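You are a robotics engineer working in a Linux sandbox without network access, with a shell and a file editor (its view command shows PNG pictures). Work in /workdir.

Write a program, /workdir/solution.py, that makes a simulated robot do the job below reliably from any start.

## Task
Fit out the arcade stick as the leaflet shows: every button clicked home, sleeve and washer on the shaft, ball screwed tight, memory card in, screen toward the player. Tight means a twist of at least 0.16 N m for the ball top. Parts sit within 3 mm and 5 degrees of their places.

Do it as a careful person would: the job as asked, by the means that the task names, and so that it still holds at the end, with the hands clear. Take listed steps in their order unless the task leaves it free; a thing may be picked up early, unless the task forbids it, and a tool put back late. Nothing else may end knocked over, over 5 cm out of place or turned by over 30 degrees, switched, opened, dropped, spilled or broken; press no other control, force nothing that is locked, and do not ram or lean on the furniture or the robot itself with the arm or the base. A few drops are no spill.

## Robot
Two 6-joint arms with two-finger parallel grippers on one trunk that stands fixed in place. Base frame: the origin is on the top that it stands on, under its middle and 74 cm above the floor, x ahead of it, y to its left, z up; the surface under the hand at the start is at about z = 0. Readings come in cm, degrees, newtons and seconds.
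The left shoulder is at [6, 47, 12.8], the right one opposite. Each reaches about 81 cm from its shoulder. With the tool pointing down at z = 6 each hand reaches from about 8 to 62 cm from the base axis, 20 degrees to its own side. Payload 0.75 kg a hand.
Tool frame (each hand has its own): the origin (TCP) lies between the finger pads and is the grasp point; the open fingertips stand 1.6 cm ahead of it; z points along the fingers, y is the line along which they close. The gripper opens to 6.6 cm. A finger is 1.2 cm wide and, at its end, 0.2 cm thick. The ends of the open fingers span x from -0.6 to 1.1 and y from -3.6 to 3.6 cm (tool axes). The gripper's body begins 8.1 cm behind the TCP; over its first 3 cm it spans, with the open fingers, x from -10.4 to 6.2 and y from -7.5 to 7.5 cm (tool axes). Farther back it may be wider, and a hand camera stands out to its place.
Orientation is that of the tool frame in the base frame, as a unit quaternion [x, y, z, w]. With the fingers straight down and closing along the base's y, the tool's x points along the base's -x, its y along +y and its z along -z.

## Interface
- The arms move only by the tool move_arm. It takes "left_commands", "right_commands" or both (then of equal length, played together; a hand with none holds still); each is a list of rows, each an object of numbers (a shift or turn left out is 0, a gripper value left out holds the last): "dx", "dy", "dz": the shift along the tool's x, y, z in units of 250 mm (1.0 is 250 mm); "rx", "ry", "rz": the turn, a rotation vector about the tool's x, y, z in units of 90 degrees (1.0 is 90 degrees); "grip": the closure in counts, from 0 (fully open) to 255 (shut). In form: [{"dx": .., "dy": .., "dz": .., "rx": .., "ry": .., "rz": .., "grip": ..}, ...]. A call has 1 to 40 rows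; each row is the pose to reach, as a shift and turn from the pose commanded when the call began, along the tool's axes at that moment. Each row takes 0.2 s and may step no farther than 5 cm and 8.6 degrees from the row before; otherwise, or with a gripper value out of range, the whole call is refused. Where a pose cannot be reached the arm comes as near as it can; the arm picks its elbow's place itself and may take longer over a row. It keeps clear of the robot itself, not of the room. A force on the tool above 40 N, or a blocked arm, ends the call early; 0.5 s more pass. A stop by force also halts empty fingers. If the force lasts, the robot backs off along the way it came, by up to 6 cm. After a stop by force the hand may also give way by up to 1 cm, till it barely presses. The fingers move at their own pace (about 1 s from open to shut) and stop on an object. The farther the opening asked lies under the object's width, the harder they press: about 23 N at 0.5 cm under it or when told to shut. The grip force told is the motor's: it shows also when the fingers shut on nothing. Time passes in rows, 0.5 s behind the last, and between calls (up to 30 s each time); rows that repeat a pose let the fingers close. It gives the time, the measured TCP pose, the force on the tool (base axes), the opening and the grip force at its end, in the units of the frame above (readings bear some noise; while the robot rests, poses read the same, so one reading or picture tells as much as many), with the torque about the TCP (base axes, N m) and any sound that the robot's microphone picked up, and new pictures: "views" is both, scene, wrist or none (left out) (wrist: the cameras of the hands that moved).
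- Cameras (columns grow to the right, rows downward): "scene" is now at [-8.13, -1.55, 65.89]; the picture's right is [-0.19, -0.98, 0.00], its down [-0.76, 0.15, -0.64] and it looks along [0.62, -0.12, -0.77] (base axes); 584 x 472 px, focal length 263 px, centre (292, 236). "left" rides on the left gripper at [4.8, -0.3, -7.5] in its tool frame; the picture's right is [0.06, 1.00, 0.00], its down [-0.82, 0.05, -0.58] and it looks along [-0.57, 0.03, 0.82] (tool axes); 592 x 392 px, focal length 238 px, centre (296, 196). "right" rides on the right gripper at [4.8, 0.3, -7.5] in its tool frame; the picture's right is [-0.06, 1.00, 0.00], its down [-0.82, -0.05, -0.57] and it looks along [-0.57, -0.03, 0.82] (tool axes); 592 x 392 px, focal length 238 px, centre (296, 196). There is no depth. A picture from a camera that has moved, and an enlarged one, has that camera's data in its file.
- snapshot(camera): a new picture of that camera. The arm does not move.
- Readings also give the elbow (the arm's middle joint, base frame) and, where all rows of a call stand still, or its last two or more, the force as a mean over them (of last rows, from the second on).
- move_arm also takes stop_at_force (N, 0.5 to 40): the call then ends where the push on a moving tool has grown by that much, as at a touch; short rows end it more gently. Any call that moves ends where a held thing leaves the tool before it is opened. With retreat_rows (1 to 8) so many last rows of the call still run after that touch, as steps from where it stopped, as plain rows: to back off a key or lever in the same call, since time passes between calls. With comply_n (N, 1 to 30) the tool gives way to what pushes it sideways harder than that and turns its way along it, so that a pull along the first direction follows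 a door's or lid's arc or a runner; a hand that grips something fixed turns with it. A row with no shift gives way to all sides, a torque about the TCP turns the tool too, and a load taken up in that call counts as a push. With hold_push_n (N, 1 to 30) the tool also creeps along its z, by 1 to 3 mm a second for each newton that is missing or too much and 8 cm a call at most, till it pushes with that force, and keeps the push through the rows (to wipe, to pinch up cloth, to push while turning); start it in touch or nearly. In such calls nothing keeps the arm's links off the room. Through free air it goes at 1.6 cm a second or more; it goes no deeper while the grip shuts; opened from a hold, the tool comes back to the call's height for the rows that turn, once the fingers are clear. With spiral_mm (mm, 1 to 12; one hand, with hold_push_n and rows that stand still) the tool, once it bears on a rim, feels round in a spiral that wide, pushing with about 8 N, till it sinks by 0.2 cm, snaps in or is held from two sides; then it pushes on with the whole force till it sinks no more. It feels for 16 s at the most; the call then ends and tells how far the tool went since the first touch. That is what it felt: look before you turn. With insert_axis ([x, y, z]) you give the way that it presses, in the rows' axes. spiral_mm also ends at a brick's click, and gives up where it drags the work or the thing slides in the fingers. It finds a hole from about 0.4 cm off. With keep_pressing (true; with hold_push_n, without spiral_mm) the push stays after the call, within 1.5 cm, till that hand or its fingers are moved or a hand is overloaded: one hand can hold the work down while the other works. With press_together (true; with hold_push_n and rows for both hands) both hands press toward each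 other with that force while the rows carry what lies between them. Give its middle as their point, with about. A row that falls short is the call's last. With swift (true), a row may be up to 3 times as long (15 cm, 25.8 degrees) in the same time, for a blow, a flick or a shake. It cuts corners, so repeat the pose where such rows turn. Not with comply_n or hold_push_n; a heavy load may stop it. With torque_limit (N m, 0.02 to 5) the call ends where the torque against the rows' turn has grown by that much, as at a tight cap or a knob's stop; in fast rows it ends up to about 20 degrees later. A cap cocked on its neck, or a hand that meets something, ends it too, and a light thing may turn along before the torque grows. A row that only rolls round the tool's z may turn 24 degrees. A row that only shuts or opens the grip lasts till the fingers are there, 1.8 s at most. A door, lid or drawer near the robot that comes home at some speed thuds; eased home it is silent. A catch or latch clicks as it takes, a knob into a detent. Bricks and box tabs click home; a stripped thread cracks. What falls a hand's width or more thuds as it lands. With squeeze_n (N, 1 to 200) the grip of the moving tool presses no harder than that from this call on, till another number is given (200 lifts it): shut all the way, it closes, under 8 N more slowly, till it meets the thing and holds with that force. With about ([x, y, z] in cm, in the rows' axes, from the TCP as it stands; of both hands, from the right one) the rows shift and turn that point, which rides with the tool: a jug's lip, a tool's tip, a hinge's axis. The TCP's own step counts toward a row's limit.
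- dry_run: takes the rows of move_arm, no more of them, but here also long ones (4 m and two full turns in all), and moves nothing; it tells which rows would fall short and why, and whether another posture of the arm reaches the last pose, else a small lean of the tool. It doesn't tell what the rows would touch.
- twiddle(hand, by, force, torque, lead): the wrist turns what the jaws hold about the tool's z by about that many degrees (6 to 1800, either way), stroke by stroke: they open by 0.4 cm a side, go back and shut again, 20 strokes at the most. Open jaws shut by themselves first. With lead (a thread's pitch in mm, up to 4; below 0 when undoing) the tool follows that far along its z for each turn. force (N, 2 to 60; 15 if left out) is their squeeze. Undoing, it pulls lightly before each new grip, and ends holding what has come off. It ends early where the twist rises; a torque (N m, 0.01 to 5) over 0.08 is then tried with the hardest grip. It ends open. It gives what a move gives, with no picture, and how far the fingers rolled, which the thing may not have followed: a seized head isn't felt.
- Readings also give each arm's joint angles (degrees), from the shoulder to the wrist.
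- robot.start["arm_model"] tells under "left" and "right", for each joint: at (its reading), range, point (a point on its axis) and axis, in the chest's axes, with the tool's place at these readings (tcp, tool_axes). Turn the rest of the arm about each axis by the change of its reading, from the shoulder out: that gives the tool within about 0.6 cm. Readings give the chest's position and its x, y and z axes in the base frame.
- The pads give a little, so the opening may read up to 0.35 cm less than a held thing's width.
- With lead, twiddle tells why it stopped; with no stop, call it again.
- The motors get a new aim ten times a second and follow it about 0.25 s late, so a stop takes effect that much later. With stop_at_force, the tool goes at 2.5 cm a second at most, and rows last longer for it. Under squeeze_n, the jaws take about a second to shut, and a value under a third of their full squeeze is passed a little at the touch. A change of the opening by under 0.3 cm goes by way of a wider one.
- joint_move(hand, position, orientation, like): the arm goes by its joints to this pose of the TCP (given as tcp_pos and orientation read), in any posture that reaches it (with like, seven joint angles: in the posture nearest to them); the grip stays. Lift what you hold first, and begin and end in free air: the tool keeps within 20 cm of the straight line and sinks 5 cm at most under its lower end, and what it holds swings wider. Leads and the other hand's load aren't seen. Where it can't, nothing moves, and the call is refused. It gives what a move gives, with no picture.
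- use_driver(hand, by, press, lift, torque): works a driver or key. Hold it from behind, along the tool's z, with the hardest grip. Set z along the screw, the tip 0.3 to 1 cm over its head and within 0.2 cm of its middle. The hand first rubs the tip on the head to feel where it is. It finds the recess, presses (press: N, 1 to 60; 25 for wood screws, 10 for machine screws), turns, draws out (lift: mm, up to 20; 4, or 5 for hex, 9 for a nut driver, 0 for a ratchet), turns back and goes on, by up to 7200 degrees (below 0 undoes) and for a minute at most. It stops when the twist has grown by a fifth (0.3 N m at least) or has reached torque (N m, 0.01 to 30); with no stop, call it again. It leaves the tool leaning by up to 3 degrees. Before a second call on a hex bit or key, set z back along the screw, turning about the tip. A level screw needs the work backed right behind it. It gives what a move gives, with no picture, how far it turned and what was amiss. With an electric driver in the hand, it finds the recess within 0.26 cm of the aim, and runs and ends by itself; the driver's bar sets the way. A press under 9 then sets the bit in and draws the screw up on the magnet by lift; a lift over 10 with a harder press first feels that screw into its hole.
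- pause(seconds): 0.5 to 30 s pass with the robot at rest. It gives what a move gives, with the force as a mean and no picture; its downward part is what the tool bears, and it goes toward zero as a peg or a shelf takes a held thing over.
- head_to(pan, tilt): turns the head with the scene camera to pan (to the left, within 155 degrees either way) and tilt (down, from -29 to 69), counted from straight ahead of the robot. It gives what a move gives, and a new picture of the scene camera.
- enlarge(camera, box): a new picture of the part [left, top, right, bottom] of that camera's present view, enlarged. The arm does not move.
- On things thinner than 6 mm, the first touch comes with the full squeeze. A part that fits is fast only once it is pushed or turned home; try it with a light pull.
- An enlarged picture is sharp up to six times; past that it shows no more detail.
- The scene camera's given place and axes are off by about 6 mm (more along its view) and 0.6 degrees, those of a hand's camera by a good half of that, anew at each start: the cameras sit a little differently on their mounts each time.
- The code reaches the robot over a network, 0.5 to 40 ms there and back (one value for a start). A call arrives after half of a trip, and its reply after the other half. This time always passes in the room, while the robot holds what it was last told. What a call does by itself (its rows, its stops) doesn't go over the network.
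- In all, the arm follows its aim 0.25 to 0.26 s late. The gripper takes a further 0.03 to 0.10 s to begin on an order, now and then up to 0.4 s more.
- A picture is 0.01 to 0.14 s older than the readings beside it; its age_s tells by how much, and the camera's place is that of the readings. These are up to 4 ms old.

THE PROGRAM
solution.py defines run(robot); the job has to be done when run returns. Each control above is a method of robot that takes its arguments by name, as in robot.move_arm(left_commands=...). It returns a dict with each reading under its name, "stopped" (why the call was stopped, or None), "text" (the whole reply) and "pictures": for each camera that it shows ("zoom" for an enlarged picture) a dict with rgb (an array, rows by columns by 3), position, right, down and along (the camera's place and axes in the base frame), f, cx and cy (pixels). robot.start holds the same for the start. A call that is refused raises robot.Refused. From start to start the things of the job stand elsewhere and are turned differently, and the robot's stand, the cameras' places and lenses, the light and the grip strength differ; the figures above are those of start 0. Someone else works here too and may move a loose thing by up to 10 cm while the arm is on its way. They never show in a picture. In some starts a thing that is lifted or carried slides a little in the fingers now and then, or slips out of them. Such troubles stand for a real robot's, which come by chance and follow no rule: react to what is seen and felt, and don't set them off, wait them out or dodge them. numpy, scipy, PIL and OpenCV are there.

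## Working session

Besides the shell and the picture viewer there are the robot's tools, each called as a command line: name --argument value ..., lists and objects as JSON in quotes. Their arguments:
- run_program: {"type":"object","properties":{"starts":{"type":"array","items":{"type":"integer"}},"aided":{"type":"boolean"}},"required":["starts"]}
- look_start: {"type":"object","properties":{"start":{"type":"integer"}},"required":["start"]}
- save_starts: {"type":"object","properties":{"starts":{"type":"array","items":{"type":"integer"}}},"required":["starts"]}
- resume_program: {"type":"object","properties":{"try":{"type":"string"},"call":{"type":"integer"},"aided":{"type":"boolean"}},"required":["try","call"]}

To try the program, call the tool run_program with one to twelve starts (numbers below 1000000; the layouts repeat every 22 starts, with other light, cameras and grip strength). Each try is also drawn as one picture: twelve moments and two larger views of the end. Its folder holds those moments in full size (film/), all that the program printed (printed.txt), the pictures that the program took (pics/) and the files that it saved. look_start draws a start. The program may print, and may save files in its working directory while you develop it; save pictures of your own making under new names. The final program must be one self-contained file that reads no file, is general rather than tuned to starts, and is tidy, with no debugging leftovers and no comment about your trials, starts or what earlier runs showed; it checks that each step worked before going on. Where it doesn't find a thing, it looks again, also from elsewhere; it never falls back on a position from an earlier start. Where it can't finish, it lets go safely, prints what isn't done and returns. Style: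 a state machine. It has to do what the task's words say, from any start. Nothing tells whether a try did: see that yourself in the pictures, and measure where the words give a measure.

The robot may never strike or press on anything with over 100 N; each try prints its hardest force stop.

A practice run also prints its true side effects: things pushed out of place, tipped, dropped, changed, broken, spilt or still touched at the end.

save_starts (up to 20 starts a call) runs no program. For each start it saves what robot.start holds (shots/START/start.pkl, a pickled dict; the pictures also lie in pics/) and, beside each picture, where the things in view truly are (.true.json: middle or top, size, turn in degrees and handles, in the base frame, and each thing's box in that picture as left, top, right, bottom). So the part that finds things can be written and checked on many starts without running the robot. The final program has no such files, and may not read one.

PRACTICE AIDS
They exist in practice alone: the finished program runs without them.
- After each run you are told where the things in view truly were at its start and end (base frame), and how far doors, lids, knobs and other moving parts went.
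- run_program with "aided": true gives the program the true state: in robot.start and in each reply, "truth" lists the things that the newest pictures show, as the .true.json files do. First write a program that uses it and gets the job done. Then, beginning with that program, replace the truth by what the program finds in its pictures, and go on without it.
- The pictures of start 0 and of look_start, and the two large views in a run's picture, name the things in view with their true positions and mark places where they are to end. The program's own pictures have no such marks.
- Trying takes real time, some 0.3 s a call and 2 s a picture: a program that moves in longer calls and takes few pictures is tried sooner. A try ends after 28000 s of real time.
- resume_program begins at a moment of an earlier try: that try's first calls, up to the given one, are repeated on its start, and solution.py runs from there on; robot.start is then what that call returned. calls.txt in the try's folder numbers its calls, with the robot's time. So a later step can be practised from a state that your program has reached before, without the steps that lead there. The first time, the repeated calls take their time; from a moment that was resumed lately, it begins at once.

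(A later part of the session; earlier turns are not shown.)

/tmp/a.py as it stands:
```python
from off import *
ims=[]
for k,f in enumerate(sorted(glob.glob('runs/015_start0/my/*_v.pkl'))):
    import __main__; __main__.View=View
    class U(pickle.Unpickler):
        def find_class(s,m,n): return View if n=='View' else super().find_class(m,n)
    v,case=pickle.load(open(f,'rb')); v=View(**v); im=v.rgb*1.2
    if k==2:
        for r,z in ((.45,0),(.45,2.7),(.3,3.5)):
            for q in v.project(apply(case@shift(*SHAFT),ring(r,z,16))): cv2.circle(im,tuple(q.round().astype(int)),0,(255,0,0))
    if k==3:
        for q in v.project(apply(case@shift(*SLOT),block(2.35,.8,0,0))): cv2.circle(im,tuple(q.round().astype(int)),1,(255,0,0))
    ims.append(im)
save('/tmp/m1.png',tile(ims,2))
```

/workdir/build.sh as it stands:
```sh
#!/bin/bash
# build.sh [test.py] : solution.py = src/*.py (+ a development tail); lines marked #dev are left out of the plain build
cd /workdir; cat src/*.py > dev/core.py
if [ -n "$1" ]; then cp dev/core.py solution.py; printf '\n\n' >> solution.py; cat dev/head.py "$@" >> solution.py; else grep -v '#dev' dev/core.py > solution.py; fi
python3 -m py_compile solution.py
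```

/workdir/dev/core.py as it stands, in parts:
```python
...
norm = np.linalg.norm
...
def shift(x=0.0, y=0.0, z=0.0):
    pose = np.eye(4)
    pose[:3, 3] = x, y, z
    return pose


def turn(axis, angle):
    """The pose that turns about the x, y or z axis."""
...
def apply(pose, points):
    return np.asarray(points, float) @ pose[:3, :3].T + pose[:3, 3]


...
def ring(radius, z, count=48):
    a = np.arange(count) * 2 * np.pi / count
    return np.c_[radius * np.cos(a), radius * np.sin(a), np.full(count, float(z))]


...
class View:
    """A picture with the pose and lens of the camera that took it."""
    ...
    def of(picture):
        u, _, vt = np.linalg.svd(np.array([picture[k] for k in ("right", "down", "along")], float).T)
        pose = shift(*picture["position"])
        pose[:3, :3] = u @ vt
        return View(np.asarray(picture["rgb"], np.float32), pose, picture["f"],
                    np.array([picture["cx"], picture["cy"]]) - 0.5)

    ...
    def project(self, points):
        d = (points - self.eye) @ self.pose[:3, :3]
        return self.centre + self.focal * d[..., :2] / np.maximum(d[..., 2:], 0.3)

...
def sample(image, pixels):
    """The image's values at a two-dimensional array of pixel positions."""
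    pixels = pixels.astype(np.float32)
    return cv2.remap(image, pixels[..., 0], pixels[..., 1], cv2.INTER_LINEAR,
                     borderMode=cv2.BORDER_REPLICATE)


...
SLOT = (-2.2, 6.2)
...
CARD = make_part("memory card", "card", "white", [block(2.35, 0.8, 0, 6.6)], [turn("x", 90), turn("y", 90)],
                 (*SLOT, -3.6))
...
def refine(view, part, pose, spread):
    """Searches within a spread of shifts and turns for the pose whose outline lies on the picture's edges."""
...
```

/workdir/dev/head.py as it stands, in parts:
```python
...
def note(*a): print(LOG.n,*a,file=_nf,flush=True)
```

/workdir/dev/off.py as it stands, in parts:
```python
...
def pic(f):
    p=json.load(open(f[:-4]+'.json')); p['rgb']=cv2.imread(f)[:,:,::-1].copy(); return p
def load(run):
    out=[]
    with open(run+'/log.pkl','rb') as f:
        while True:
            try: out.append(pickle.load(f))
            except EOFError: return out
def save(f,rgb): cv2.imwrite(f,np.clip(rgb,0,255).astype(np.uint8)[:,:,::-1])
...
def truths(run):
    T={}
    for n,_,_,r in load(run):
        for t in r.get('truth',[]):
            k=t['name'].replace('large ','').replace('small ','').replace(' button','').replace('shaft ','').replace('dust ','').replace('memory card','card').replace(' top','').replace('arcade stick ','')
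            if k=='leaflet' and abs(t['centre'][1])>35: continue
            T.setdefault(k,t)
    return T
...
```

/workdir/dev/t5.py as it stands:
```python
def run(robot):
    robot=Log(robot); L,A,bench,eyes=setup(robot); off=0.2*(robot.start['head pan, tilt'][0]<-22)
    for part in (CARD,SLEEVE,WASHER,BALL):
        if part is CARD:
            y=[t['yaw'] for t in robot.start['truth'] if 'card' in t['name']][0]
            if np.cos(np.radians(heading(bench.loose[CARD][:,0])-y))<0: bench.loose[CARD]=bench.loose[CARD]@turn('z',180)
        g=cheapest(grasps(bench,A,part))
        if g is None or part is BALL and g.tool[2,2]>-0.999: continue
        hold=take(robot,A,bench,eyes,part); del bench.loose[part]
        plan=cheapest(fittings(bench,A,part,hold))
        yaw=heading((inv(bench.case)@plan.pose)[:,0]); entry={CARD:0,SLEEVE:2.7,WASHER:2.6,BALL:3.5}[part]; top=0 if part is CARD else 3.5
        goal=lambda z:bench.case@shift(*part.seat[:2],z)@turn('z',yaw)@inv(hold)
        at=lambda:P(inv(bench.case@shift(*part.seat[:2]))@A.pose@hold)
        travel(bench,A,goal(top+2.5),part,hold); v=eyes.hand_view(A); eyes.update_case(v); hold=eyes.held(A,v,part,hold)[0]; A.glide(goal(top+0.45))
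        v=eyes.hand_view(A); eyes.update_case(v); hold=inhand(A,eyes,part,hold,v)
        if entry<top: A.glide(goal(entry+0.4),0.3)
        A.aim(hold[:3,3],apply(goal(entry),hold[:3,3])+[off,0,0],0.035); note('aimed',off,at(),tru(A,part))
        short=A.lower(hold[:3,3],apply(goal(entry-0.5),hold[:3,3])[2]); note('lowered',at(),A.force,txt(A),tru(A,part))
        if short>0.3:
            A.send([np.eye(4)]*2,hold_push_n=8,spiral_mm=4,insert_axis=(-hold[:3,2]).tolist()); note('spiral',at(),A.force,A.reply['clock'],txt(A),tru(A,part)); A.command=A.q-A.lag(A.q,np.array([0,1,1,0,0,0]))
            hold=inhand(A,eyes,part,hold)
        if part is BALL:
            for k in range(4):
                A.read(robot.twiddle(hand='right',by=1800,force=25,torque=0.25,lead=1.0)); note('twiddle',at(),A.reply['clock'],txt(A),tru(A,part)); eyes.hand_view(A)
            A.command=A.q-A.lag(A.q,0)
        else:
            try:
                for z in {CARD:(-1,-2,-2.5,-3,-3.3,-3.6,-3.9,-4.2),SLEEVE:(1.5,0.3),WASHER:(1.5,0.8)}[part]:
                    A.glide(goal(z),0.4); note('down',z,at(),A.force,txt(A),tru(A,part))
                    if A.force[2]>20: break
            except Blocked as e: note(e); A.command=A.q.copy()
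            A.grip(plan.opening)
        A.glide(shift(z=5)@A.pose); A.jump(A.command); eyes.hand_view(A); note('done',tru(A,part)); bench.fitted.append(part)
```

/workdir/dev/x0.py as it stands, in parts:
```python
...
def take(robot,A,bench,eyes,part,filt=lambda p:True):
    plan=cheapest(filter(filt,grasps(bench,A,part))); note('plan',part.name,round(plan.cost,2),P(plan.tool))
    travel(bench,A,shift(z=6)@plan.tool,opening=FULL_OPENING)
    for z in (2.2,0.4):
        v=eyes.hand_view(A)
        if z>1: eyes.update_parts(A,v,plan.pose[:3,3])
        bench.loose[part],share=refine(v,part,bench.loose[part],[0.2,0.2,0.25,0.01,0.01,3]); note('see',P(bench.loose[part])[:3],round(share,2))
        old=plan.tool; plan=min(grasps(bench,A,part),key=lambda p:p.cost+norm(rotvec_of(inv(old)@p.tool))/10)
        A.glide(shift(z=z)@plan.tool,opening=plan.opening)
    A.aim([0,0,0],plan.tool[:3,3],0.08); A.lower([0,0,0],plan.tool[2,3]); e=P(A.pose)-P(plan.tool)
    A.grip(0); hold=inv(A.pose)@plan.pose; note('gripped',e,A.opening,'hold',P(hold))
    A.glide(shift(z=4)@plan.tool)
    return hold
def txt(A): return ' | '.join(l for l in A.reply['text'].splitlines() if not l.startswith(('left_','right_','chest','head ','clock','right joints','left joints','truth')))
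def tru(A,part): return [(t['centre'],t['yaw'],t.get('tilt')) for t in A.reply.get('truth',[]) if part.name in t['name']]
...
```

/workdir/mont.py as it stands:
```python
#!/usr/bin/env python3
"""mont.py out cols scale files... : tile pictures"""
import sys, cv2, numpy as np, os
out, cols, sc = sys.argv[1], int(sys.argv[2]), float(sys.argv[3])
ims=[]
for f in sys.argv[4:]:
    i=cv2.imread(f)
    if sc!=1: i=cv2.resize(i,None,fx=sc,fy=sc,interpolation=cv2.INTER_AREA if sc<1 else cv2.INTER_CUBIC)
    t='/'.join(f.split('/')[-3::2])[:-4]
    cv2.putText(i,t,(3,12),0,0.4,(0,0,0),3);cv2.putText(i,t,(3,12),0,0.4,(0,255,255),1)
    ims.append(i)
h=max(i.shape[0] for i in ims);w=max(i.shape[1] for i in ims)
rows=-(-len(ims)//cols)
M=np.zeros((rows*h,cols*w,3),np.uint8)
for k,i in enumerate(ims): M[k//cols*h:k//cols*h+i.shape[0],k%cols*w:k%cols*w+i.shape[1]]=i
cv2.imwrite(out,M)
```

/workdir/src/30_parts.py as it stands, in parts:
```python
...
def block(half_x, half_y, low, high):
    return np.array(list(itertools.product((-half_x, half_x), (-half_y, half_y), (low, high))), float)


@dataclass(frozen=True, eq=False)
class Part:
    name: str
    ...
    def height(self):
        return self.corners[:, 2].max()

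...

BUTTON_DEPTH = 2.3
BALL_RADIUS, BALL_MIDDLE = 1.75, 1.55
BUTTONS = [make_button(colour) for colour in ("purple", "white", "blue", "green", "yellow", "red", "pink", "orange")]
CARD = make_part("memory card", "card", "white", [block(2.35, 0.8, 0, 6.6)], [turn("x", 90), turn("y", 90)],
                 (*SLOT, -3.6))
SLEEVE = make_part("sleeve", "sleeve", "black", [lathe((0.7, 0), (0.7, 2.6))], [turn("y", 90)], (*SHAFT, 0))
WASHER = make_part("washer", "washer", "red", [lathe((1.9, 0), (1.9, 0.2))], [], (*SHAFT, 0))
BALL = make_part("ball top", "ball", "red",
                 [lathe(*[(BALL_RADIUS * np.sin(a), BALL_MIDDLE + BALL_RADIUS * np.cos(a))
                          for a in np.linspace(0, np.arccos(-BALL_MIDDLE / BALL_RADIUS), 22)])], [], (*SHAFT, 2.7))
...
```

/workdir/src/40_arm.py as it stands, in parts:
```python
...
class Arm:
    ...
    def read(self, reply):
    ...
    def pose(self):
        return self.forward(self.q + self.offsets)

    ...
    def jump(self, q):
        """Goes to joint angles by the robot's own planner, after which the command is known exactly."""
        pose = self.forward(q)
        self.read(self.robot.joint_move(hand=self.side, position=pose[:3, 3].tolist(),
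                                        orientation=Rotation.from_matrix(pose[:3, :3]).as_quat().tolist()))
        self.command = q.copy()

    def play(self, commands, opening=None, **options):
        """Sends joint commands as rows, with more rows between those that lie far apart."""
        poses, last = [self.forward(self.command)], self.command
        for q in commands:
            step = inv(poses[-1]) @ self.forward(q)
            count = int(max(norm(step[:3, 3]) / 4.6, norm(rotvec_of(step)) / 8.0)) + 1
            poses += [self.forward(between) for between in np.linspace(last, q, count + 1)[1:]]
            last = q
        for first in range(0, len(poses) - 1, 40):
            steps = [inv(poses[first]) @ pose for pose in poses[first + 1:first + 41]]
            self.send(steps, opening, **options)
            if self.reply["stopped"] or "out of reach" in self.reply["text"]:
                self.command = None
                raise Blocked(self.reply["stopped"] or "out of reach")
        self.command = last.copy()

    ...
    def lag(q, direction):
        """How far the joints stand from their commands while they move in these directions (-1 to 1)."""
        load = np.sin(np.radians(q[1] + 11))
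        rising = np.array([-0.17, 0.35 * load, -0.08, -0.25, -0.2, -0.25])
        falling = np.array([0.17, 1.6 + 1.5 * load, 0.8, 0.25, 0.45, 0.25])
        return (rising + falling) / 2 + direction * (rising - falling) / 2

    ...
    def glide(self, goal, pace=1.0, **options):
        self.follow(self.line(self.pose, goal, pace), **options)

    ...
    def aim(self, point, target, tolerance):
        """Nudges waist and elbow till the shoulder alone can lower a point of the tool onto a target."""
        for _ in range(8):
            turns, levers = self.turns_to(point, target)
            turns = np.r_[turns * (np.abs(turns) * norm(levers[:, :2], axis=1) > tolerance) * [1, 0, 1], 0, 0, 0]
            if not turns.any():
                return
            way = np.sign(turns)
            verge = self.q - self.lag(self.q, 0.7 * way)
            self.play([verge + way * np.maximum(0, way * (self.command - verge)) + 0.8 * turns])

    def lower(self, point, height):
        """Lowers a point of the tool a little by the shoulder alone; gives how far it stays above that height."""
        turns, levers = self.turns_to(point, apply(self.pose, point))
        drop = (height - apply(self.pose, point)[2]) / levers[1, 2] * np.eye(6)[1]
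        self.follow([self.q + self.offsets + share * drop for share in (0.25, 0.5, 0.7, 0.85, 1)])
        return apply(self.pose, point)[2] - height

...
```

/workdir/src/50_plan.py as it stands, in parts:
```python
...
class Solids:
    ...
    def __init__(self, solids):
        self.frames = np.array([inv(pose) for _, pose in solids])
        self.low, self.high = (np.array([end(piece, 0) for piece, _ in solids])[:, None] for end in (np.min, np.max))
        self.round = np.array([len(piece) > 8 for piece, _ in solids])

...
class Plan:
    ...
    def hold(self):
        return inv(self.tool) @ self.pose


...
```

run_program --starts '[0]' --aided true

```text
start 0: the program crashed; ended at 54 s after 24 calls; force stops 0; side effects: none; picture: runs/016_start0/film.png
truly, at the start (base frame, cm): arcade stick case middle [26.4, -18.9, 4.5], turned 179.0 degrees; shaft sleeve middle [36.0, 13.1, 1.3], turned -81.0 degrees; dust washer middle [25.0, -3.0, 1.9], turned -89.0 degrees; memory card middle [33.3, 17.3, 3.3], turned 4.0 degrees; large red button middle [43.9, -41.3, 1.5], turned -6.0 degrees; large yellow button middle [48.3, -21.7, 1.5], turned 59.0 degrees; large green button middle [36.5, -37.3, 1.5], turned -29.0 degrees; large blue button middle [41.8, -3.7, 1.5], turned 20.0 degrees; large white button middle [47.4, -31.8, 1.5], turned -69.0 degrees; large purple button middle [16.5, -38.0, 1.5], turned -53.0 degrees; small orange button middle [37.5, 1.7, 1.5], turned 71.0 degrees; small pink button middle [47.1, -8.2, 1.5], turned -80.0 degrees; ball top middle [47.7, -1.9, 1.6], turned 18.0 degrees; red scrap tray middle [41.3, 34.0, 1.3], turned -90.0 degrees; new fan middle [28.3, 35.5, 2.8], turned -90.0 degrees;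 fan holder middle [28.3, 35.5, 0.9], turned -90.0 degrees
truly, at the end (base frame, cm): arcade stick case middle [26.4, -18.9, 4.5], turned 179.0 degrees; shaft sleeve middle [36.0, 13.1, 1.3], turned -81.0 degrees; dust washer middle [25.0, -3.0, 1.9], turned -89.0 degrees; memory card middle [33.3, 17.3, 3.3], turned 4.0 degrees; large yellow button middle [48.3, -21.7, 1.5], turned 59.0 degrees; large green button middle [36.5, -37.3, 1.5], turned -29.0 degrees; large blue button middle [41.8, -3.7, 1.5], turned 20.0 degrees; large white button middle [47.4, -31.8, 1.5], turned -69.0 degrees; large purple button middle [16.5, -38.0, 1.5], turned -53.0 degrees; small orange button middle [37.5, 1.7, 1.5], turned 71.0 degrees; small pink button middle [47.1, -8.2, 1.5], turned -80.0 degrees; ball top middle [47.7, -1.9, 1.6], turned 18.0 degrees; new fan middle [28.3, 35.5, 2.8], turned -90.0 degrees; fan holder middle [28.3, 35.5, 0.9], turned -90.0 degrees; red scrap tray middle [41.3, 34.0, 1.3], turned -90.0 degrees; peg holder middle [25.0, -3.0, 1.2], turned -89.0 degrees
Traceback (most recent call last):
  File "solution.py", line 1198, in run
    shot(L,c,4,45,15,2.6,-0.1); shot(L,c,-45,45,15,2.6,-0.1)
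                                ~~~~^^^^^^^^^^^^^^^^^^^^^^^^
  File "solution.py", line 1194, in shot
    T[2,3]=max(T[2,3],3.2); travel(bench,arm,T); v=eyes.hand_view(arm)
                            ~~~~~~^^^^^^^^^^^^^
  File "solution.py", line 1156, in travel
    A.follow(route(bench,A,goal,pts,part if hold is not None else None),opening=opening)
    ~~~~~~~~^^^^^^^^^^^^^^^^^^^^^^^^^^^^^^^^^^^^^^^^^^^^^^^^^^^^^^^^^^^^^^^^^^^^^^^^^^^^
  File "solution.py", line 799, in follow
    self.play([*commands, commands[-1], last - self.lag(last, 0)], **options)
    ~~~~~~~~~^^^^^^^^^^^^^^^^^^^^^^^^^^^^^^^^^^^^^^^^^^^^^^^^^^^^^^^^^^^^^^^^
  File "solution.py", line 774, in play
    raise Blocked(self.reply["stopped"] or "out of reach")
<run_path>.Blocked: out of reach
```

```bash
cd /workdir && ./py /tmp/a.py && ./mont.py /tmp/m2.png 3 0.66 runs/016_start0/my/00{09,11,13}_left.png
```

```text
Traceback (most recent call last):
  File "/tmp/a.py", line 7, in <module>
    v,case=pickle.load(open(f,'rb')); v=View(**v); im=v.rgb*1.2
           ~~~~~~~~~~~^^^^^^^^^^^^^^
EOFError: Ran out of input
```

View /tmp/m1.png

```text
The path /tmp/m1.png does not exist. Please provide a valid path.
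```

View /tmp/m2.png

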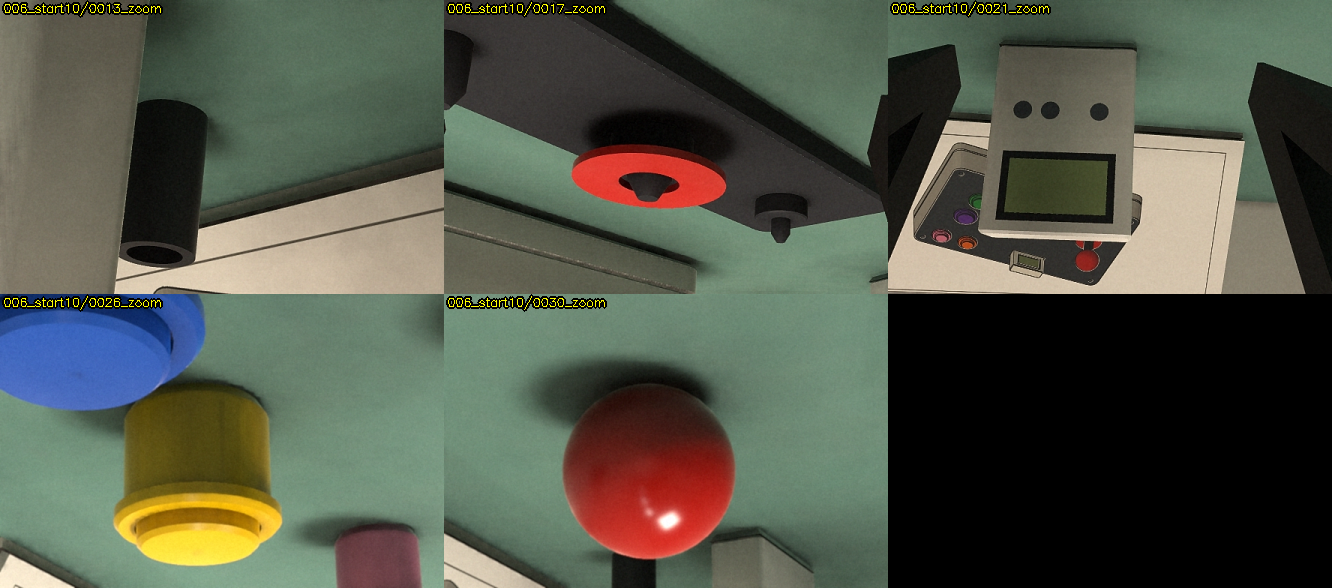

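```bash
cd /workdir && rm -f /tmp/m?.png; cat > /tmp/a.py <<'E'
from off import *
print([l for l in load('runs/016_start0')[-1][3]['text'].splitlines() if 'reach' in l])
v=View.of(pic('runs/006_start10/my/0021_zoom.png')); t=truths('runs/006_start10')['card']; print(t)
g=shift(*t['centre'][:2],0)@turn('z',t['yaw']); 
for sp in (1,0.5,0.2): g,s=refine(v,CARD,g,[sp,sp,sp,2,2,2])
print(s,g[:3,3])
X,Z=np.meshgrid(np.arange(-2.7,2.7,0.01),np.arange(7,-0.4,-0.01)); im=sample(v.rgb,v.project(apply(g,np.stack([X,X*0-0.8,Z],-1))))*1.5
cv2.rectangle(im,(35,40),(505,700),(255,0,0))
z=pic('runs/016_start0/my/0023_zoom.png')['rgb'][::-1,::-1][:,200:400]*1.4
c=[cv2.resize(pic(f'runs/016_start0/my/00{n}_left.png')['rgb'],None,fx=.63,fy=.63) for n in ('09','11','13')]
save('/tmp/m1.png',np.hstack([im[:740],cv2.resize(z,(378,740)),np.vstack(c)[:740]]))
E
./py /tmp/a.py
```

```text
["left hand out of reach, approached as far as the arm can: row 20 (row 20: the arm can't take that pose from this posture; short by 1.5 cm and 1.0 degrees)"]
{'name': 'memory card', 'centre': [42.5, 4.3, 3.3], 'size': [4.7, 1.6, 6.6], 'yaw': -82.0, 'tilt': 0, 'foot_top_z': [0.0, 6.6]}
0.671875 [42.88  2.64 -0.3 ]
```

View /tmp/m1.png

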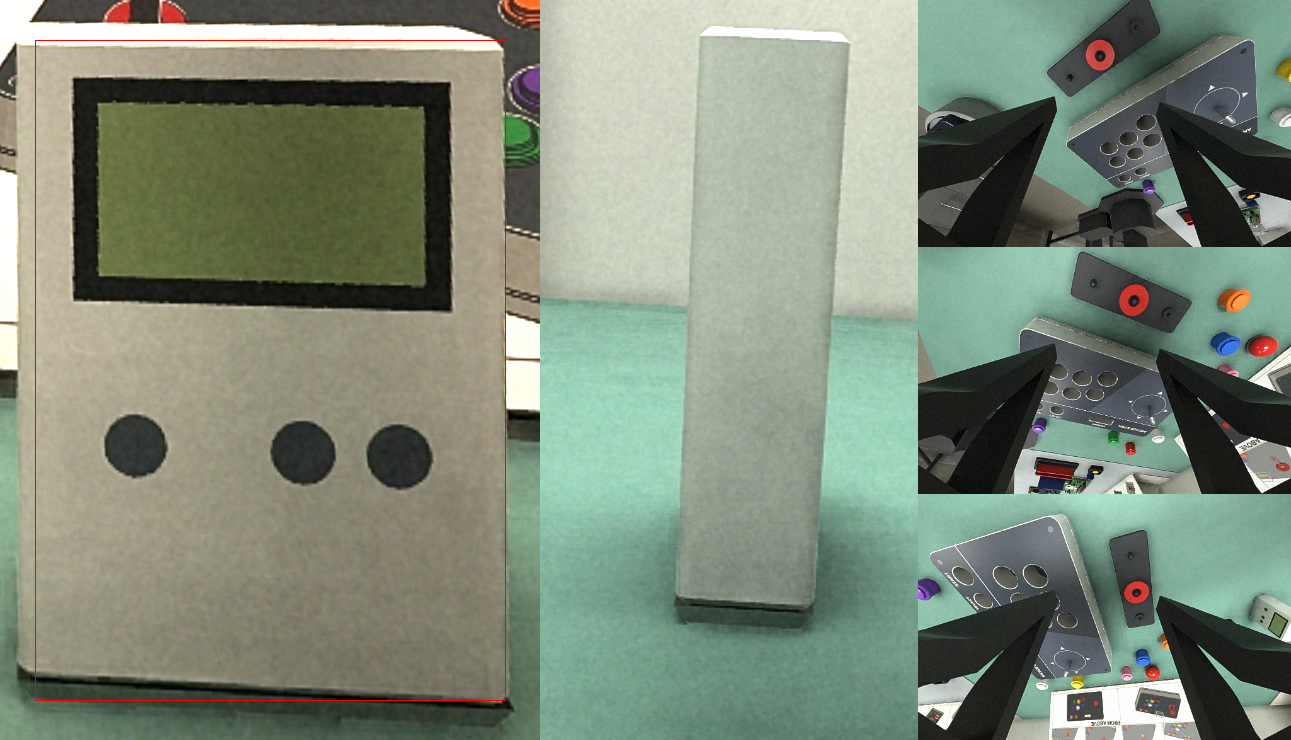

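```bash
cd /workdir && python3 - <<'E'
s=open('src/30_parts.py').read()
s=s.replace('''@dataclass(frozen=True, eq=False)
class Part:''','''def loft(*profile):
    """A solid through rectangles with rounded corners, each given by its half sides and its height."""
    corner = ring(0.1, 0, 8) @ turn("z", 22.5)[:3, :3]
    return np.vstack([corner + np.sign(corner) * [x - 0.092, y - 0.092, 0] + [0, 0, z] for x, y, z in profile])


@dataclass(frozen=True, eq=False)
class Part:''')
s=s.replace('''[block(2.35, 0.8, 0, 6.6)], [turn("x", 90), turn("y", 90)],
                 (*SLOT, -3.6))''','''
                 [loft((2.25, 0.7, 0), (2.35, 0.8, 0.32), (2.35, 0.8, 6.52), (2.28, 0.73, 6.6))],
                 [turn("x", 90), turn("y", 90)], (*SLOT, -3.6))''').replace('"white", \n','"white",\n')
s=s.replace("BUTTON_DEPTH = 2.3","BUTTON_DEPTH = 2.25")
open('src/30_parts.py','w').write(s)
s=open('src/50_plan.py').read()
s=s.replace("np.array([len(piece) > 8 for piece, _ in solids])","np.array([norm(piece[:, :2], axis=1).max() < 1.01 * piece[:, :2].max(0).min() for piece, _ in solids])")
open('src/50_plan.py','w').write(s)
s=open('src/40_arm.py').read()
s=s.replace("0.35 * load,","0.6 * load ** 2,")
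s=s.replace('''            if self.reply["stopped"] or "out of reach" in self.reply["text"]:
                self.command = None
''','''            if self.reply["stopped"] or "out of reach" in self.reply["text"]:
                self.command = self.q.copy()
''')
s=s.replace('''            turns = np.r_[turns *''','''            note('   aim', turns * norm(levers, axis=1), self.q - self.command) if tolerance < 0.05 else 0  #dev
            turns = np.r_[turns *''')
open('src/40_arm.py','w').write(s)
s=open('dev/x0.py').read()
s=s.replace("        bench.loose[part],share=refine","""        if part is CARD and bench.loose[part][:3,0]@plan.pose[:3,0]<0: bench.loose[part]=bench.loose[part]@turn('z',180)
        bench.loose[part],share=refine""")
open('dev/x0.py','w').write(s)
s=open('dev/t5.py').read()
s=s.replace("off=0.2*(robot.start['head pan, tilt'][0]<-22)","off=0").replace("top+0.45","top+0.6").replace("entry+0.4","entry+0.55")
a=s.index("        short=A.lower"); b=s.index("        if part is BALL:\n            for")
s=s[:a]+'''        A.lower(hold[:3,3],apply(goal(entry-0.3),hold[:3,3])[2]); note('lowered',at(),A.force,txt(A),tru(A,part))
        end={CARD:-4.3,SLEEVE:0.3,WASHER:0.8,BALL:2}[part]; step=0.5
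        while at()[2]>end:
            z=at()[2]; G=goal(0); G[:3,3]+=apply(A.pose,hold[:3,3])-step*bench.case[:3,2]-apply(G,hold[:3,3])
            try: A.glide(G,0.3)
            except Blocked as e: note(e); break
            note('down',step,at(),A.force,txt(A),tru(A,part))
            if z-at()[2]<0.15:
                step+=0.4
                if step>(2.6 if part is CARD and z<-1 else 1): break
            else: step=0.5
'''+s[b:]
s=s.replace("A.jump(A.command); ","").replace("for k in range(4):","for k in range(3):")
open('dev/t5.py','w').write(s)
E
./build.sh dev/x0.py dev/t5.py
```

```text
(no output)
```

run_program --starts '[5,7]' --aided true

```text
start 5: the program ran to its end; ended at 424 s after 149 calls; force stops 0; side effects: none; picture: runs/017_start5/film.png
truly, at the start (base frame, cm): arcade stick case middle [27.8, -13.4, 4.5], turned -89.0 degrees; shaft sleeve middle [8.6, -18.0, 1.3], turned -26.0 degrees; dust washer middle [23.5, 10.6, 1.9], turned -94.0 degrees; memory card middle [38.1, 9.7, 3.3], turned -110.0 degrees; large red button middle [13.1, -30.5, 1.5], turned 118.0 degrees; large yellow button middle [29.9, -32.2, 1.5], turned -99.0 degrees; large green button middle [25.8, -46.8, 1.5], turned -52.0 degrees; large blue button middle [53.7, -43.9, 1.5], turned -171.0 degrees; large white button middle [40.0, -36.1, 1.5], turned 150.0 degrees; large purple button middle [13.5, -11.0, 1.5], turned 54.0 degrees; small orange button middle [25.0, -38.8, 1.5], turned 1.0 degrees; small pink button middle [40.8, -17.1, 1.5], turned -130.0 degrees; ball top middle [11.2, 2.7, 1.6], turned -14.0 degrees; leaflet middle [59.2, 53.0, 13.3], turned -90.0 degrees; red scrap tray middle [36.3, 34.0, 1.3], turned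 -90.0 degrees; new fan middle [23.3, 35.5, 2.8], turned -90.0 degrees
truly, at the end (base frame, cm): arcade stick case middle [27.6, -13.5, 4.5], turned -88.0 degrees; shaft sleeve middle [26.0, -4.8, 6.6], turned -156.0 degrees; dust washer middle [26.1, -4.8, 5.4], turned 15.0 degrees; memory card middle [33.7, -11.0, 5.0], turned -88.0 degrees; large red button middle [13.1, -30.5, 1.5], turned 118.0 degrees; large yellow button middle [29.9, -32.2, 1.5], turned -99.0 degrees; large green button middle [25.8, -46.8, 1.5], turned -52.0 degrees; large white button middle [40.0, -36.1, 1.5], turned 150.0 degrees; large purple button middle [13.5, -11.0, 1.5], turned 54.0 degrees; small orange button middle [25.0, -38.8, 1.5], turned 1.0 degrees; small pink button middle [40.8, -17.1, 1.5], turned -130.0 degrees; ball top middle [26.0, -4.7, 9.7], turned -173.0 degrees; peg holder middle [23.5, 10.6, 1.2], turned -94.0 degrees; new fan middle [23.3, 35.5, 2.8], turned -90.0 degrees; fan holder middle [23.3, 35.5, 0.9], turned -90.0 degrees; red scrap tray middle [36.3, 34.0, 1.3], turned -90.0 degrees

start 7: the program ran to its end; ended at 170 s after 113 calls; force stops 0; side effects: none; picture: runs/017_start7/film.png
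truly, at the start (base frame, cm): arcade stick case middle [27.9, -13.1, 4.5], turned -91.0 degrees; shaft sleeve middle [37.6, 7.8, 1.3], turned 62.0 degrees; dust washer middle [22.1, 10.2, 1.9], turned -95.0 degrees; memory card middle [5.6, -8.4, 3.3], turned -109.0 degrees; large red button middle [18.3, -37.8, 1.5], turned 8.0 degrees; large yellow button middle [30.6, -31.8, 1.5], turned 65.0 degrees; large green button middle [44.0, -32.6, 1.5], turned -86.0 degrees; large blue button middle [42.3, -26.1, 1.5], turned -7.0 degrees; large white button middle [44.2, -18.2, 1.5], turned 87.0 degrees; large purple button middle [38.4, -34.6, 1.5], turned -1.0 degrees; small orange button middle [44.3, -13.1, 1.5], turned 111.0 degrees; small pink button middle [27.7, -43.5, 1.5], turned 45.0 degrees; ball top middle [36.9, 13.8, 1.6], turned 13.0 degrees; peg holder middle [22.1, 10.2, 1.2], turned -95.0 degrees; leaflet middle [58.7, -11.0, 13.3], turned -92.0 degrees; new fan middle [23.3, 35.5, 2.8], turned -90.0 degrees
truly, at the end (base frame, cm): arcade stick case middle [20.4, -9.4, 4.5], turned -88.0 degrees; shaft sleeve middle [18.9, -0.6, 6.6], turned -2.0 degrees; dust washer middle [18.9, -0.6, 5.4], turned -172.0 degrees; memory card middle [34.8, -11.1, 3.3], turned -85.0 degrees; large red button middle [18.3, -37.8, 1.5], turned 8.0 degrees; large yellow button middle [30.6, -31.8, 1.5], turned 65.0 degrees; large green button middle [44.0, -32.6, 1.5], turned -86.0 degrees; large blue button middle [42.3, -26.1, 1.5], turned -7.0 degrees; large white button middle [44.2, -18.2, 1.5], turned 87.0 degrees; large purple button middle [38.4, -34.6, 1.5], turned -1.0 degrees; small orange button middle [44.3, -13.1, 1.5], turned 111.0 degrees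; small pink button middle [27.7, -43.5, 1.5], turned 45.0 degrees; ball top middle [36.9, 13.8, 1.6], turned 13.0 degrees; peg holder middle [22.1, 10.2, 1.2], turned -95.0 degrees; new fan middle [23.3, 35.5, 2.8], turned -90.0 degrees; fan holder middle [23.3, 35.5, 0.9], turned -90.0 degrees
```

```bash
cd /workdir && for s in 5 7; do echo == $s; grep -v "survey\|calib" runs/017_start$s/notes.txt; done
```

```text
== 5
13 plan memory card 2.65 [ 38.47  10.18   6.05  32.56 -12.83]
15 see [37.95 10.48 -0.22] 0.38
17 see [37.82 10.26  0.03] 0.62
21 gripped [-0.02 -0.11  0.16 -0.35  0.19] 1.48 hold [ 3.61  0.08  5.29 -0.34 34.45]
27 held [ 3.78 -0.03  5.13  0.23 35.54] 0.75
27    aim [ 0.06  0.53 -0.02] [-0.02  1.19  0.33 -0.04 -0.04 -0.05]
28    aim [ 0.06  0.54 -0.03] [-0.17  1.08  0.38  0.    0.12  0.01]
29    aim [ 0.05  0.53 -0.02] [-0.22  1.11  0.34 -0.01  0.12  0.01]
30    aim [-0.03  0.51 -0.  ] [-0.16  1.11  0.37  0.    0.1  -0.08]
30 aimed 0 [-0.06  0.04  0.5   0.15 -0.63] [([33.9, -10.9, 9.1], -89.0, 0)]
31 lowered [ 0.08  0.03 -0.43 -0.49 -1.47] [ 0.2 -0.3 -0.6]  [([33.9, -11.0, 8.2], -88.0, 1)]
32 down 0.5 [ 0.1   0.09 -1.05  0.19 -0.13] [ 0.2  1.3 -0.7]  [([34.0, -11.1, 7.6], -89.0, 1)]
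33 down 0.5 [ 0.1   0.05 -1.59 -0.03 -0.05] [-1.9  2.4 -1.5]  [([33.9, -11.1, 7.0], -89.0, 1)]
34 down 0.5 [ 0.08  0.05 -2.21 -0.   -0.15] [ 0.5  2.3 -1.5]  [([33.9, -11.1, 6.4], -89.0, 1)]
35 down 0.5 [ 0.05  0.1  -2.75  0.34 -0.08] [ 1.1  1.  -0.1]  [([34.0, -11.0, 5.9], -88.0, 1)]
36 down 0.5 [ 0.07  0.07 -3.28 -0.01 -0.08] [-0.3 -0.3 -1.2]  [([33.9, -11.1, 5.4], -89.0, 1)]
37 down 0.5 [ 0.03  0.09 -3.6   0.2   0.16] [-1.2 -1.2  0.5]  [([34.0, -11.1, 5.0], -89.0, 1)]
38 down 0.5 [-0.09  0.13 -3.65  0.38  0.34] [-2.8 -3.   3.9]  [([34.0, -11.0, 5.0], -89.0, 0)]
39 down 0.9 [-0.15  0.13 -3.66  0.31  0.57] [-7.9 -8.6 10. ]  [([34.0, -10.9, 5.0], -89.0, 0)]
40 down 1.3 [-0.27  0.15 -3.74  0.61  1.1 ] [-7.  -8.5 13.3]  [([34.0, -10.9, 5.0], -89.0, 0)]
41 down 1.7000000000000002 [-0.45  0.16 -3.91  0.54  1.17] [-11.4 -11.7  15.6]  [([34.0, -10.9, 5.0], -89.0, 1)]
42 down 0.5 [-0.37  0.13 -3.89  0.2   0.16] [-6.  -9.2  4.1]  [([34.0, -10.9, 5.0], -89.0, 1)]
43 down 0.9 [-0.41  0.13 -3.92  0.19  0.64] [-5.7 -8.6 10.1]  [([34.0, -10.9, 5.0], -89.0, 1)]
44 down 1.3 [-0.52  0.17 -4.01  0.48  1.07] [-6.7 -7.1  9. ]  [([34.0, -10.9, 5.0], -89.0, 1)]
45 down 1.7000000000000002 [-0.69  0.15 -4.18  0.43  1.17] [-10.  -13.9  16.6]  [([34.0, -10.9, 5.0], -89.0, 1)]
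46 down 0.5 [-0.61  0.11 -4.16  0.12  0.23] [-5.5 -7.4  6.2]  [([34.0, -10.9, 5.0], -89.0, 1)]
47 down 0.9 [-0.65  0.13 -4.19  0.21  0.66] [-7.1 -9.6 11.7]  [([34.0, -10.9, 5.0], -89.0, 1)]
48 down 1.3 [-0.79  0.19 -4.29  0.61  1.08] [ -8.  -10.6  13.7]  [([34.0, -10.9, 5.0], -89.0, 0)]
49 down 1.7000000000000002 [-1.02  0.18 -4.54  0.48  1.06] [-10.2 -11.5  16.6]  [([34.0, -10.9, 5.0], -89.0, 0)]
50 down -1 [-0.01 -0.02 -1.2   0.08 -0.13] [ 0.3  1.9 -1.2]  [([33.9, -11.5, 8.1], -88.0, 10)]
51 down -2 [-0.15  0.1  -1.65  0.31  0.52] [1.9 1.7 1.8]  [([34.0, -11.4, 7.6], -89.0, 10)]
52 down -2.5 [-0.28  0.17 -1.88  0.5   0.85] [0.8 2.8 2.9]  [([34.0, -11.3, 7.4], -89.0, 9)]
53 down -3 [-0.46  0.16 -2.2   0.59  1.27] [0.4 3.7 2. ]  [([34.0, -11.2, 7.2], -88.0, 7)]
54 down -3.3 [-0.5   0.18 -2.45  0.84  1.  ] [1.4 4.7 2.7]  [([34.0, -11.2, 6.9], -89.0, 6)]
55 down -3.6 [-0.6   0.11 -2.77  0.61  1.19] [0.4 6.3 2.7]  [([34.0, -11.1, 6.7], -88.0, 5)]
56 down -3.9 [-0.66  0.13 -3.09  0.85  1.25] [0.3 6.8 1.5]  [([34.0, -11.1, 6.3], -88.0, 4)]
57 down -4.2 [-0.67  0.1  -3.27  0.9   1.25] [1.9 7.  2.2]  [([33.9, -11.1, 6.2], -88.0, 4)]
60 done [([34.0, -10.9, 5.0], -89.0, 0)]
60 plan sleeve 0.0 [  8.85 -17.57   2.64   0.    -0.  ]
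62 see [  8.49 -17.47  -0.18] 1.0
64 see [  8.47 -17.47  -0.12] 1.0
69 gripped [-0.07  0.06  0.09 -0.4   0.12] 1.29 hold [ 0.35 -0.07  2.79  0.12 -0.24]
75 held [ 0.55 -0.01  2.57  0.03 -0.35] 0.92
76    aim [-0.03  0.35 -0.07] [ 0.04  1.51  0.59 -0.01 -0.17 -0.1 ]
77    aim [-0.05  0.32  0.05] [ 0.04  1.37  0.6  -0.03  0.09  0.05]
78    aim [-0.05  0.32  0.07] [ 0.17  1.38 -0.06  0.    0.16 -0.12]
79    aim [-0.02  0.29 -0.11] [ 0.17  1.29  0.27  0.03 -0.07 -0.04]
80    aim [-0.05  0.3   0.07] [-0.03  1.39  0.47  0.13  0.21 -0.06]
81    aim [-0.06  0.3   0.08] [ 0.17  1.37 -0.06  0.    0.15  0.  ]
82    aim [-0.05  0.31  0.05] [ 0.22  1.32 -0.08 -0.    0.09 -0.01]
83    aim [0.03 0.33 0.02] [ 0.17  1.32 -0.07  0.    0.1  -0.09]
83 aimed 0 [-0.03  0.05  3.04 -0.06  0.14] [([26.5, -4.5, 9.6], -85.0, 0)]
84 lowered [-0.04  0.04  2.54 -0.25 -0.23] [0.8 1.7 1. ]  [([26.4, -4.5, 9.1], -85.0, 0)]
85 down 0.5 [-0.02  0.05  2.11  0.09 -0.09] [0.8 1.  1.3]  [([26.4, -4.5, 8.7], -87.0, 1)]
86 down 0.5 [-0.02  0.04  1.62 -0.02 -0.1 ] [1.3 0.6 1.5]  [([26.4, -4.5, 8.2], -87.0, 1)]
87 down 0.5 [ 0.06 -0.02  1.03 -0.02 -0.1 ] [-0.5 -1.4 -2.2]  [([26.4, -4.6, 7.6], -87.0, 1)]
88 down 0.5 [-0.03 -0.02  0.45 -0.04  0.12] [1.7 1.6 0.1]  [([26.4, -4.5, 7.1], -87.0, 1)]
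89 down 0.5 [ 0.   -0.03  0.01 -0.02  0.  ] [-0.8 -1.9 -2. ]  [([26.4, -4.6, 6.6], -87.0, 1)]
90 down 1.5 [-0.03 -0.03  1.42 -0.14 -0.11] [0.2 1.9 0.7]  [([26.4, -4.5, 8.0], -87.0, 1)]
91 down 0.3 [-0.02 -0.    0.26 -0.02  0.01] [1.2 1.2 1.8]  [([26.4, -4.5, 6.9], -87.0, 1)]
94 done [([26.4, -4.5, 6.6], -88.0, 0)]
94 plan washer 2.73 [23.66 10.94  3.03  9.66 -2.59]
96 see [23.23 10.97  2.1 ] 0.88
98 see [23.21 11.01  2.01] 0.78
103 gripped [-0.04  0.03  0.06 -0.05  0.1 ] 3.63 hold [ 0.36 -0.04  1.19  0.02 10.28]
109 held [ 0.36 -0.01  1.32  0.25  9.58] 0.83
110    aim [ 0.06  0.56 -0.06] [-0.1   1.32  0.4   0.06  0.02 -0.05]
111    aim [ 0.05  0.62 -0.09] [-0.17  1.25  0.76  0.    0.15 -0.  ]
112    aim [ 0.    0.59 -0.03] [-0.16  1.39  0.7  -0.    0.23  0.16]
112 aimed 0 [-0.03  0.02  3.17 -0.04  0.07] [([26.4, -4.5, 8.6], -168.0, 1)]
113 lowered [-0.01 -0.    2.38 -0.41 -0.61] [-0.2  1.7  0.7]  [([26.4, -4.5, 7.8], -168.0, 1)]
114 down 0.5 [-0.02  0.07  1.75  0.2   0.05] [ 0.6  1.7 -0.4]  [([26.5, -4.5, 7.2], -168.0, 0)]
115 down 0.5 [-0.07  0.09  1.26  0.1   0.25] [-0.2 -1.2 -0.3]  [([26.5, -4.5, 6.7], -168.0, 1)]
116 down 0.5 [-0.1   0.07  0.78 -0.    0.29] [-0.1  0.  -1.6]  [([26.5, -4.5, 6.2], -168.0, 1)]
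117 down 1.5 [-0.05 -0.02  1.47 -0.14  0.28] [2.1 3.4 1.1]  [([26.4, -4.5, 6.9], -168.0, 1)]
118 down 0.8 [-0.01  0.    0.83  0.11  0.37] [ 0.6 -0.2  0.5]  [([26.4, -4.5, 6.3], -168.0, 1)]
121 done [([26.4, -4.5, 5.4], -166.0, 0)]
121 plan ball top 0.03 [11.44  2.96  1.95  0.   -0.  ]
123 see [11.12  3.34 -0.46] 0.98
125 see [11.01  3.18  0.  ] 0.81
128 gripped [-0.01  0.07  0.21  0.12 -0.04] 3.31 hold [ 0.07 -0.05  2.27  0.03  0.12]
134 held [ 0.22 -0.01  2.03  0.03  0.12] 0.84
134    aim [0.13 0.67 0.02] [-0.12  1.19  0.48 -0.04 -0.21  0.03]
135    aim [0.11 0.64 0.07] [-0.19  1.47  0.12 -0.06  0.33  0.17]
136    aim [0.1  0.6  0.12] [-0.31  1.33  0.01  0.06  0.   -0.02]
137    aim [-0.02  0.55  0.06] [-0.27  1.29  0.13 -0.   -0.08  0.03]
138    aim [-0.01  0.54  0.05] [-0.01  1.33  0.04  0.    0.08 -0.12]
138 aimed 0 [-0.07  0.02  4.07  0.15  0.27] [([26.4, -4.5, 10.9], -59.0, 1)]
139 lowered [-0.04  0.02  3.51 -0.15 -0.22] [-0.9 -1.2  0.1]  [([26.5, -4.5, 10.4], -59.0, 4)]
140 down 0.5 [-0.04  0.03  3.41  0.06  0.02] [-1.4 -2.7  3.4]  [([26.4, -4.5, 10.3], -59.0, 0)]
141 down 0.9 [-0.06  0.04  3.4   0.24  0.5 ] [-2.4 -5.6  7.3]  [([26.4, -4.5, 10.3], -59.0, 0)]
142 twiddle [ 0.48 -0.2   1.48 -0.95 -0.05] 291.8 fingers rolled: 820.0 | strokes: 6 [([26.2, -4.6, 10.0], -161.0, 0)]
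144 twiddle [ 0.28 -0.31  0.32 -0.7   0.2 ] 353.5 fingers rolled: 540.0 | strokes: 4 [([26.2, -4.7, 9.9], 19.0, 0)]
146 twiddle [ 0.45 -0.77 -0.31 -1.6   1.17] 421.2 fingers rolled: 550.0 | strokes: 4 [([26.0, -4.7, 9.7], -173.0, 0)]
149 done [([26.0, -4.7, 9.7], -173.0, 0)]
== 7
13 plan memory card 1.52 [ 6.02 -8.48  5.89  3.17  9.48]
15 see [ 5.22 -8.43  0.16] 0.88
17 see [ 5.2  -8.39  0.18] 0.83
21 gripped [ 0.08  0.02  0.06  0.01 -0.21] 4.58 hold [-0.68 -0.09  6.1   0.16 -9.83]
27 held [-0.69 -0.1   6.2   1.05 -9.19] 0.81
27    aim [ 0.12  0.58 -0.14] [-0.15  1.43  0.38  0.03  0.07 -0.18]
28    aim [0.1  0.61 0.  ] [-0.2   1.31  0.65 -0.08  0.09  0.1 ]
29    aim [0.04 0.56 0.13] [-0.12  1.38  0.23 -0.16  0.07 -0.03]
30    aim [0.04 0.46 0.15] [-0.16  1.39  0.02  0.   -0.01 -0.01]
31    aim [0.03 0.38 0.08] [-0.18  1.28  0.24  0.   -0.18 -0.02]
32    aim [0.01 0.23 0.17] [ 0.02  1.33  0.16 -0.   -0.2  -0.01]
33    aim [0.02 0.2  0.2 ] [-0.01  1.4  -0.19 -0.    0.14 -0.01]
34    aim [0.05 0.2  0.14] [ 0.01  1.36 -0.34 -0.08  0.13  0.02]
35 aimed 0 [ 0.03  0.06  0.15  0.07 -0.43] [([34.7, -11.0, 8.9], -88.0, 1)]
36 lowered [ 0.    0.07 -0.31 -0.03 -0.67] [ 0.8  1.1 -1.1]  [([34.7, -11.0, 8.4], -88.0, 0)]
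37 down 0.5 [-0.08  0.07 -1.    0.07 -0.09] [-0.4 -1.  -0.4]  [([34.7, -10.9, 7.7], -88.0, 1)]
38 down 0.5 [-0.1   0.03 -1.49  0.07  0.15] [-1.1 -1.2 -1.2]  [([34.7, -10.9, 7.2], -88.0, 1)]
39 down 0.5 [-0.18  0.21 -2.12  0.29  0.25] [-0.2  0.4 -0.8]  [([34.8, -10.9, 6.6], -88.0, 1)]
40 down 0.5 [-0.19  0.26 -2.51  0.07  0.14] [-2.3 -2.  -1. ]  [([34.9, -10.8, 6.2], -88.0, 1)]
41 down 0.5 [-0.21  0.33 -3.09  0.3   0.13] [1.8 1.4 0.4]  [([35.0, -10.8, 5.6], -88.0, 1)]
42 down 0.5 [-0.16  0.2  -3.73 -0.26 -0.23] [-1.2 -3.3 -1.1]  [([34.9, -10.8, 5.0], -88.0, 1)]
43 down 0.5 [-0.37  0.39 -4.02  0.31  0.39] [ 1.   1.6 -0.1]  [([35.0, -10.7, 4.7], -88.0, 2)]
44 down 0.5 [-0.43  0.45 -4.48  0.19  0.23] [-1.2 -0.4 -1.4]  [([35.1, -10.6, 4.2], -88.0, 1)]
45 down -1 [ 0.03  0.16 -1.17  0.3  -0.22] [2.1 1.1 0.2]  [([34.8, -11.0, 7.6], -88.0, 1)]
46 down -2 [ 0.    0.08 -2.08  0.18  0.  ] [-0.3  0.  -1.4]  [([34.7, -11.0, 6.6], -88.0, 1)]
47 down -2.5 [-0.13  0.15 -2.45  0.19  0.15] [-0.3  0.7 -2.4]  [([34.8, -10.9, 6.3], -88.0, 1)]
48 down -3 [ 0.    0.06 -3.01  0.19  0.01] [-0.4 -0.2 -2.2]  [([34.7, -11.0, 5.7], -88.0, 1)]
49 down -3.3 [-0.07  0.01 -3.39 -0.04  0.  ] [-1.5 -0.9 -0.8]  [([34.7, -11.0, 5.3], -88.0, 1)]
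50 down -3.6 [ 0.05 -0.07 -3.67 -0.14 -0.12] [-2.5 -2.9 -1.8]  [([34.6, -11.1, 5.1], -88.0, 1)]
51 down -3.9 [-0.07  0.15 -3.91  0.31  0.01] [-0.1 -1.2 -0.7]  [([34.8, -11.0, 4.8], -88.0, 1)]
52 down -4.2 [-0.07  0.07 -4.11  0.2   0.25] [-1.3 -1.6 -0.9]  [([34.7, -11.0, 4.6], -88.0, 1)]
55 done [([34.8, -11.1, 3.3], -85.0, 0)]
55 plan sleeve 2.08 [ 37.73   7.91   2.71  17.32 -10.  ]
57 see [37.06  8.02 -0.09] 0.88
59 see [37.15  7.95 -0.04] 0.91
62 gripped [ 0.01  0.02  0.05 -0.28  0.2 ] 1.28 hold [ 0.9   0.03  2.66 -0.15 19.61]
68 held [ 0.85 -0.02  2.53 -0.03 20.49] 0.83
69    aim [-0.04  0.42  0.01] [-0.06  1.51  0.26  0.25  0.03  0.08]
70    aim [0.07 0.4  0.06] [ 0.02  1.26  0.45  0.   -0.07 -0.22]
71    aim [0.06 0.33 0.15] [-0.17  1.38 -0.06 -0.    0.04  0.15]
72    aim [0.03 0.28 0.1 ] [-0.19  1.32 -0.01 -0.02 -0.04  0.11]
73    aim [-0.    0.14  0.07] [-0.01  1.36  0.13  0.09 -0.16 -0.05]
74    aim [0.01 0.12 0.09] [-0.02  1.27  0.1  -0.01 -0.05  0.03]
75    aim [0.01 0.1  0.07] [ 0.06  1.35  0.03 -0.13  0.09  0.23]
76    aim [0.01 0.02 0.04] [-0.    1.33  0.15 -0.02 -0.06  0.08]
76 aimed 0 [-0.03  0.01  2.75 -0.22  0.41] [([18.8, -0.6, 9.3], -3.0, 1)]
77 lowered [-0.09  0.05  2.58 -0.22  0.41] [ 0.8  0.8 -0.1]  [([18.8, -0.6, 9.2], -3.0, 1)]
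78 down 0.5 [-0.04  0.09  2.01  0.12 -0.01] [ 0.  -1.6 -1.7]  [([18.9, -0.6, 8.6], -3.0, 1)]
79 down 0.5 [-0.03  0.11  1.34 -0.08  0.07] [1.4 2.  1.1]  [([18.9, -0.6, 7.9], -3.0, 1)]
80 down 0.5 [-0.01  0.11  0.83 -0.07  0.14] [ 0.2 -1.7 -0.6]  [([18.9, -0.6, 7.4], -3.0, 1)]
81 down 0.5 [-0.01  0.09  0.27 -0.18 -0.01] [ 0.5 -0.5 -0.6]  [([18.9, -0.6, 6.8], -3.0, 1)]
82 down 1.5 [-0.01  0.09  1.38  0.03 -0.07] [1.1 0.4 0.3]  [([18.9, -0.6, 8.0], -3.0, 1)]
83 down 0.3 [-0.01  0.12  0.28  0.05 -0.2 ] [0.5 1.4 0.5]  [([18.9, -0.6, 6.9], -3.0, 1)]
86 done [([18.9, -0.7, 6.6], -3.0, 0)]
86 plan washer 2.88 [22.32 10.4   2.99  9.66 -2.59]
88 see [21.67 10.33  2.1 ] 0.92
90 see [21.73 10.29  2.04] 0.8
95 gripped [ 0.    0.04  0.09 -0.36 -0.03] 3.65 hold [ 0.29  0.02  1.26 -0.06  9.59]
101 held [ 0.23 -0.02  1.31 -0.43  8.81] 0.88
102    aim [-0.04  0.55 -0.09] [ 0.05  1.48  0.28 -0.    0.22 -0.04]
103    aim [-0.03  0.5  -0.01] [ 0.08  1.37  0.71  0.14  0.06 -0.11]
103 aimed 0 [-0.05 -0.02  3.09 -0.14 -0.04] [([18.8, -0.6, 8.5], -172.0, 1)]
104 lowered [-0.02  0.    2.6  -0.13 -0.38] [-0.4 -1.2  1.6]  [([18.9, -0.7, 8.0], -172.0, 1)]
105 down 0.5 [-0.08  0.02  2.28 -0.01  0.19] [-0.2  1.4 -0.1]  [([18.9, -0.6, 7.7], -172.0, 1)]
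106 down 0.5 [-0.07  0.03  1.68  0.    0.19] [ 0.2 -2.5 -1.4]  [([18.9, -0.6, 7.1], -172.0, 1)]
107 down 0.5 [-0.11  0.07  1.1   0.01  0.17] [0.  1.1 0.5]  [([18.9, -0.6, 6.5], -172.0, 1)]
108 down 0.5 [-0.14  0.02  0.71  0.02  0.29] [0.2 1.1 0. ]  [([18.9, -0.6, 6.1], -172.0, 1)]
109 down 1.5 [0.02 0.04 1.45 0.12 0.19] [ 1.1  2.7 -0.2]  [([18.9, -0.7, 6.9], -172.0, 1)]
110 down 0.8 [0.01 0.05 0.79 0.02 0.07] [0.6 0.3 0. ]  [([18.9, -0.7, 6.2], -172.0, 1)]
113 done [([18.9, -0.6, 5.4], -172.0, 0)]
```

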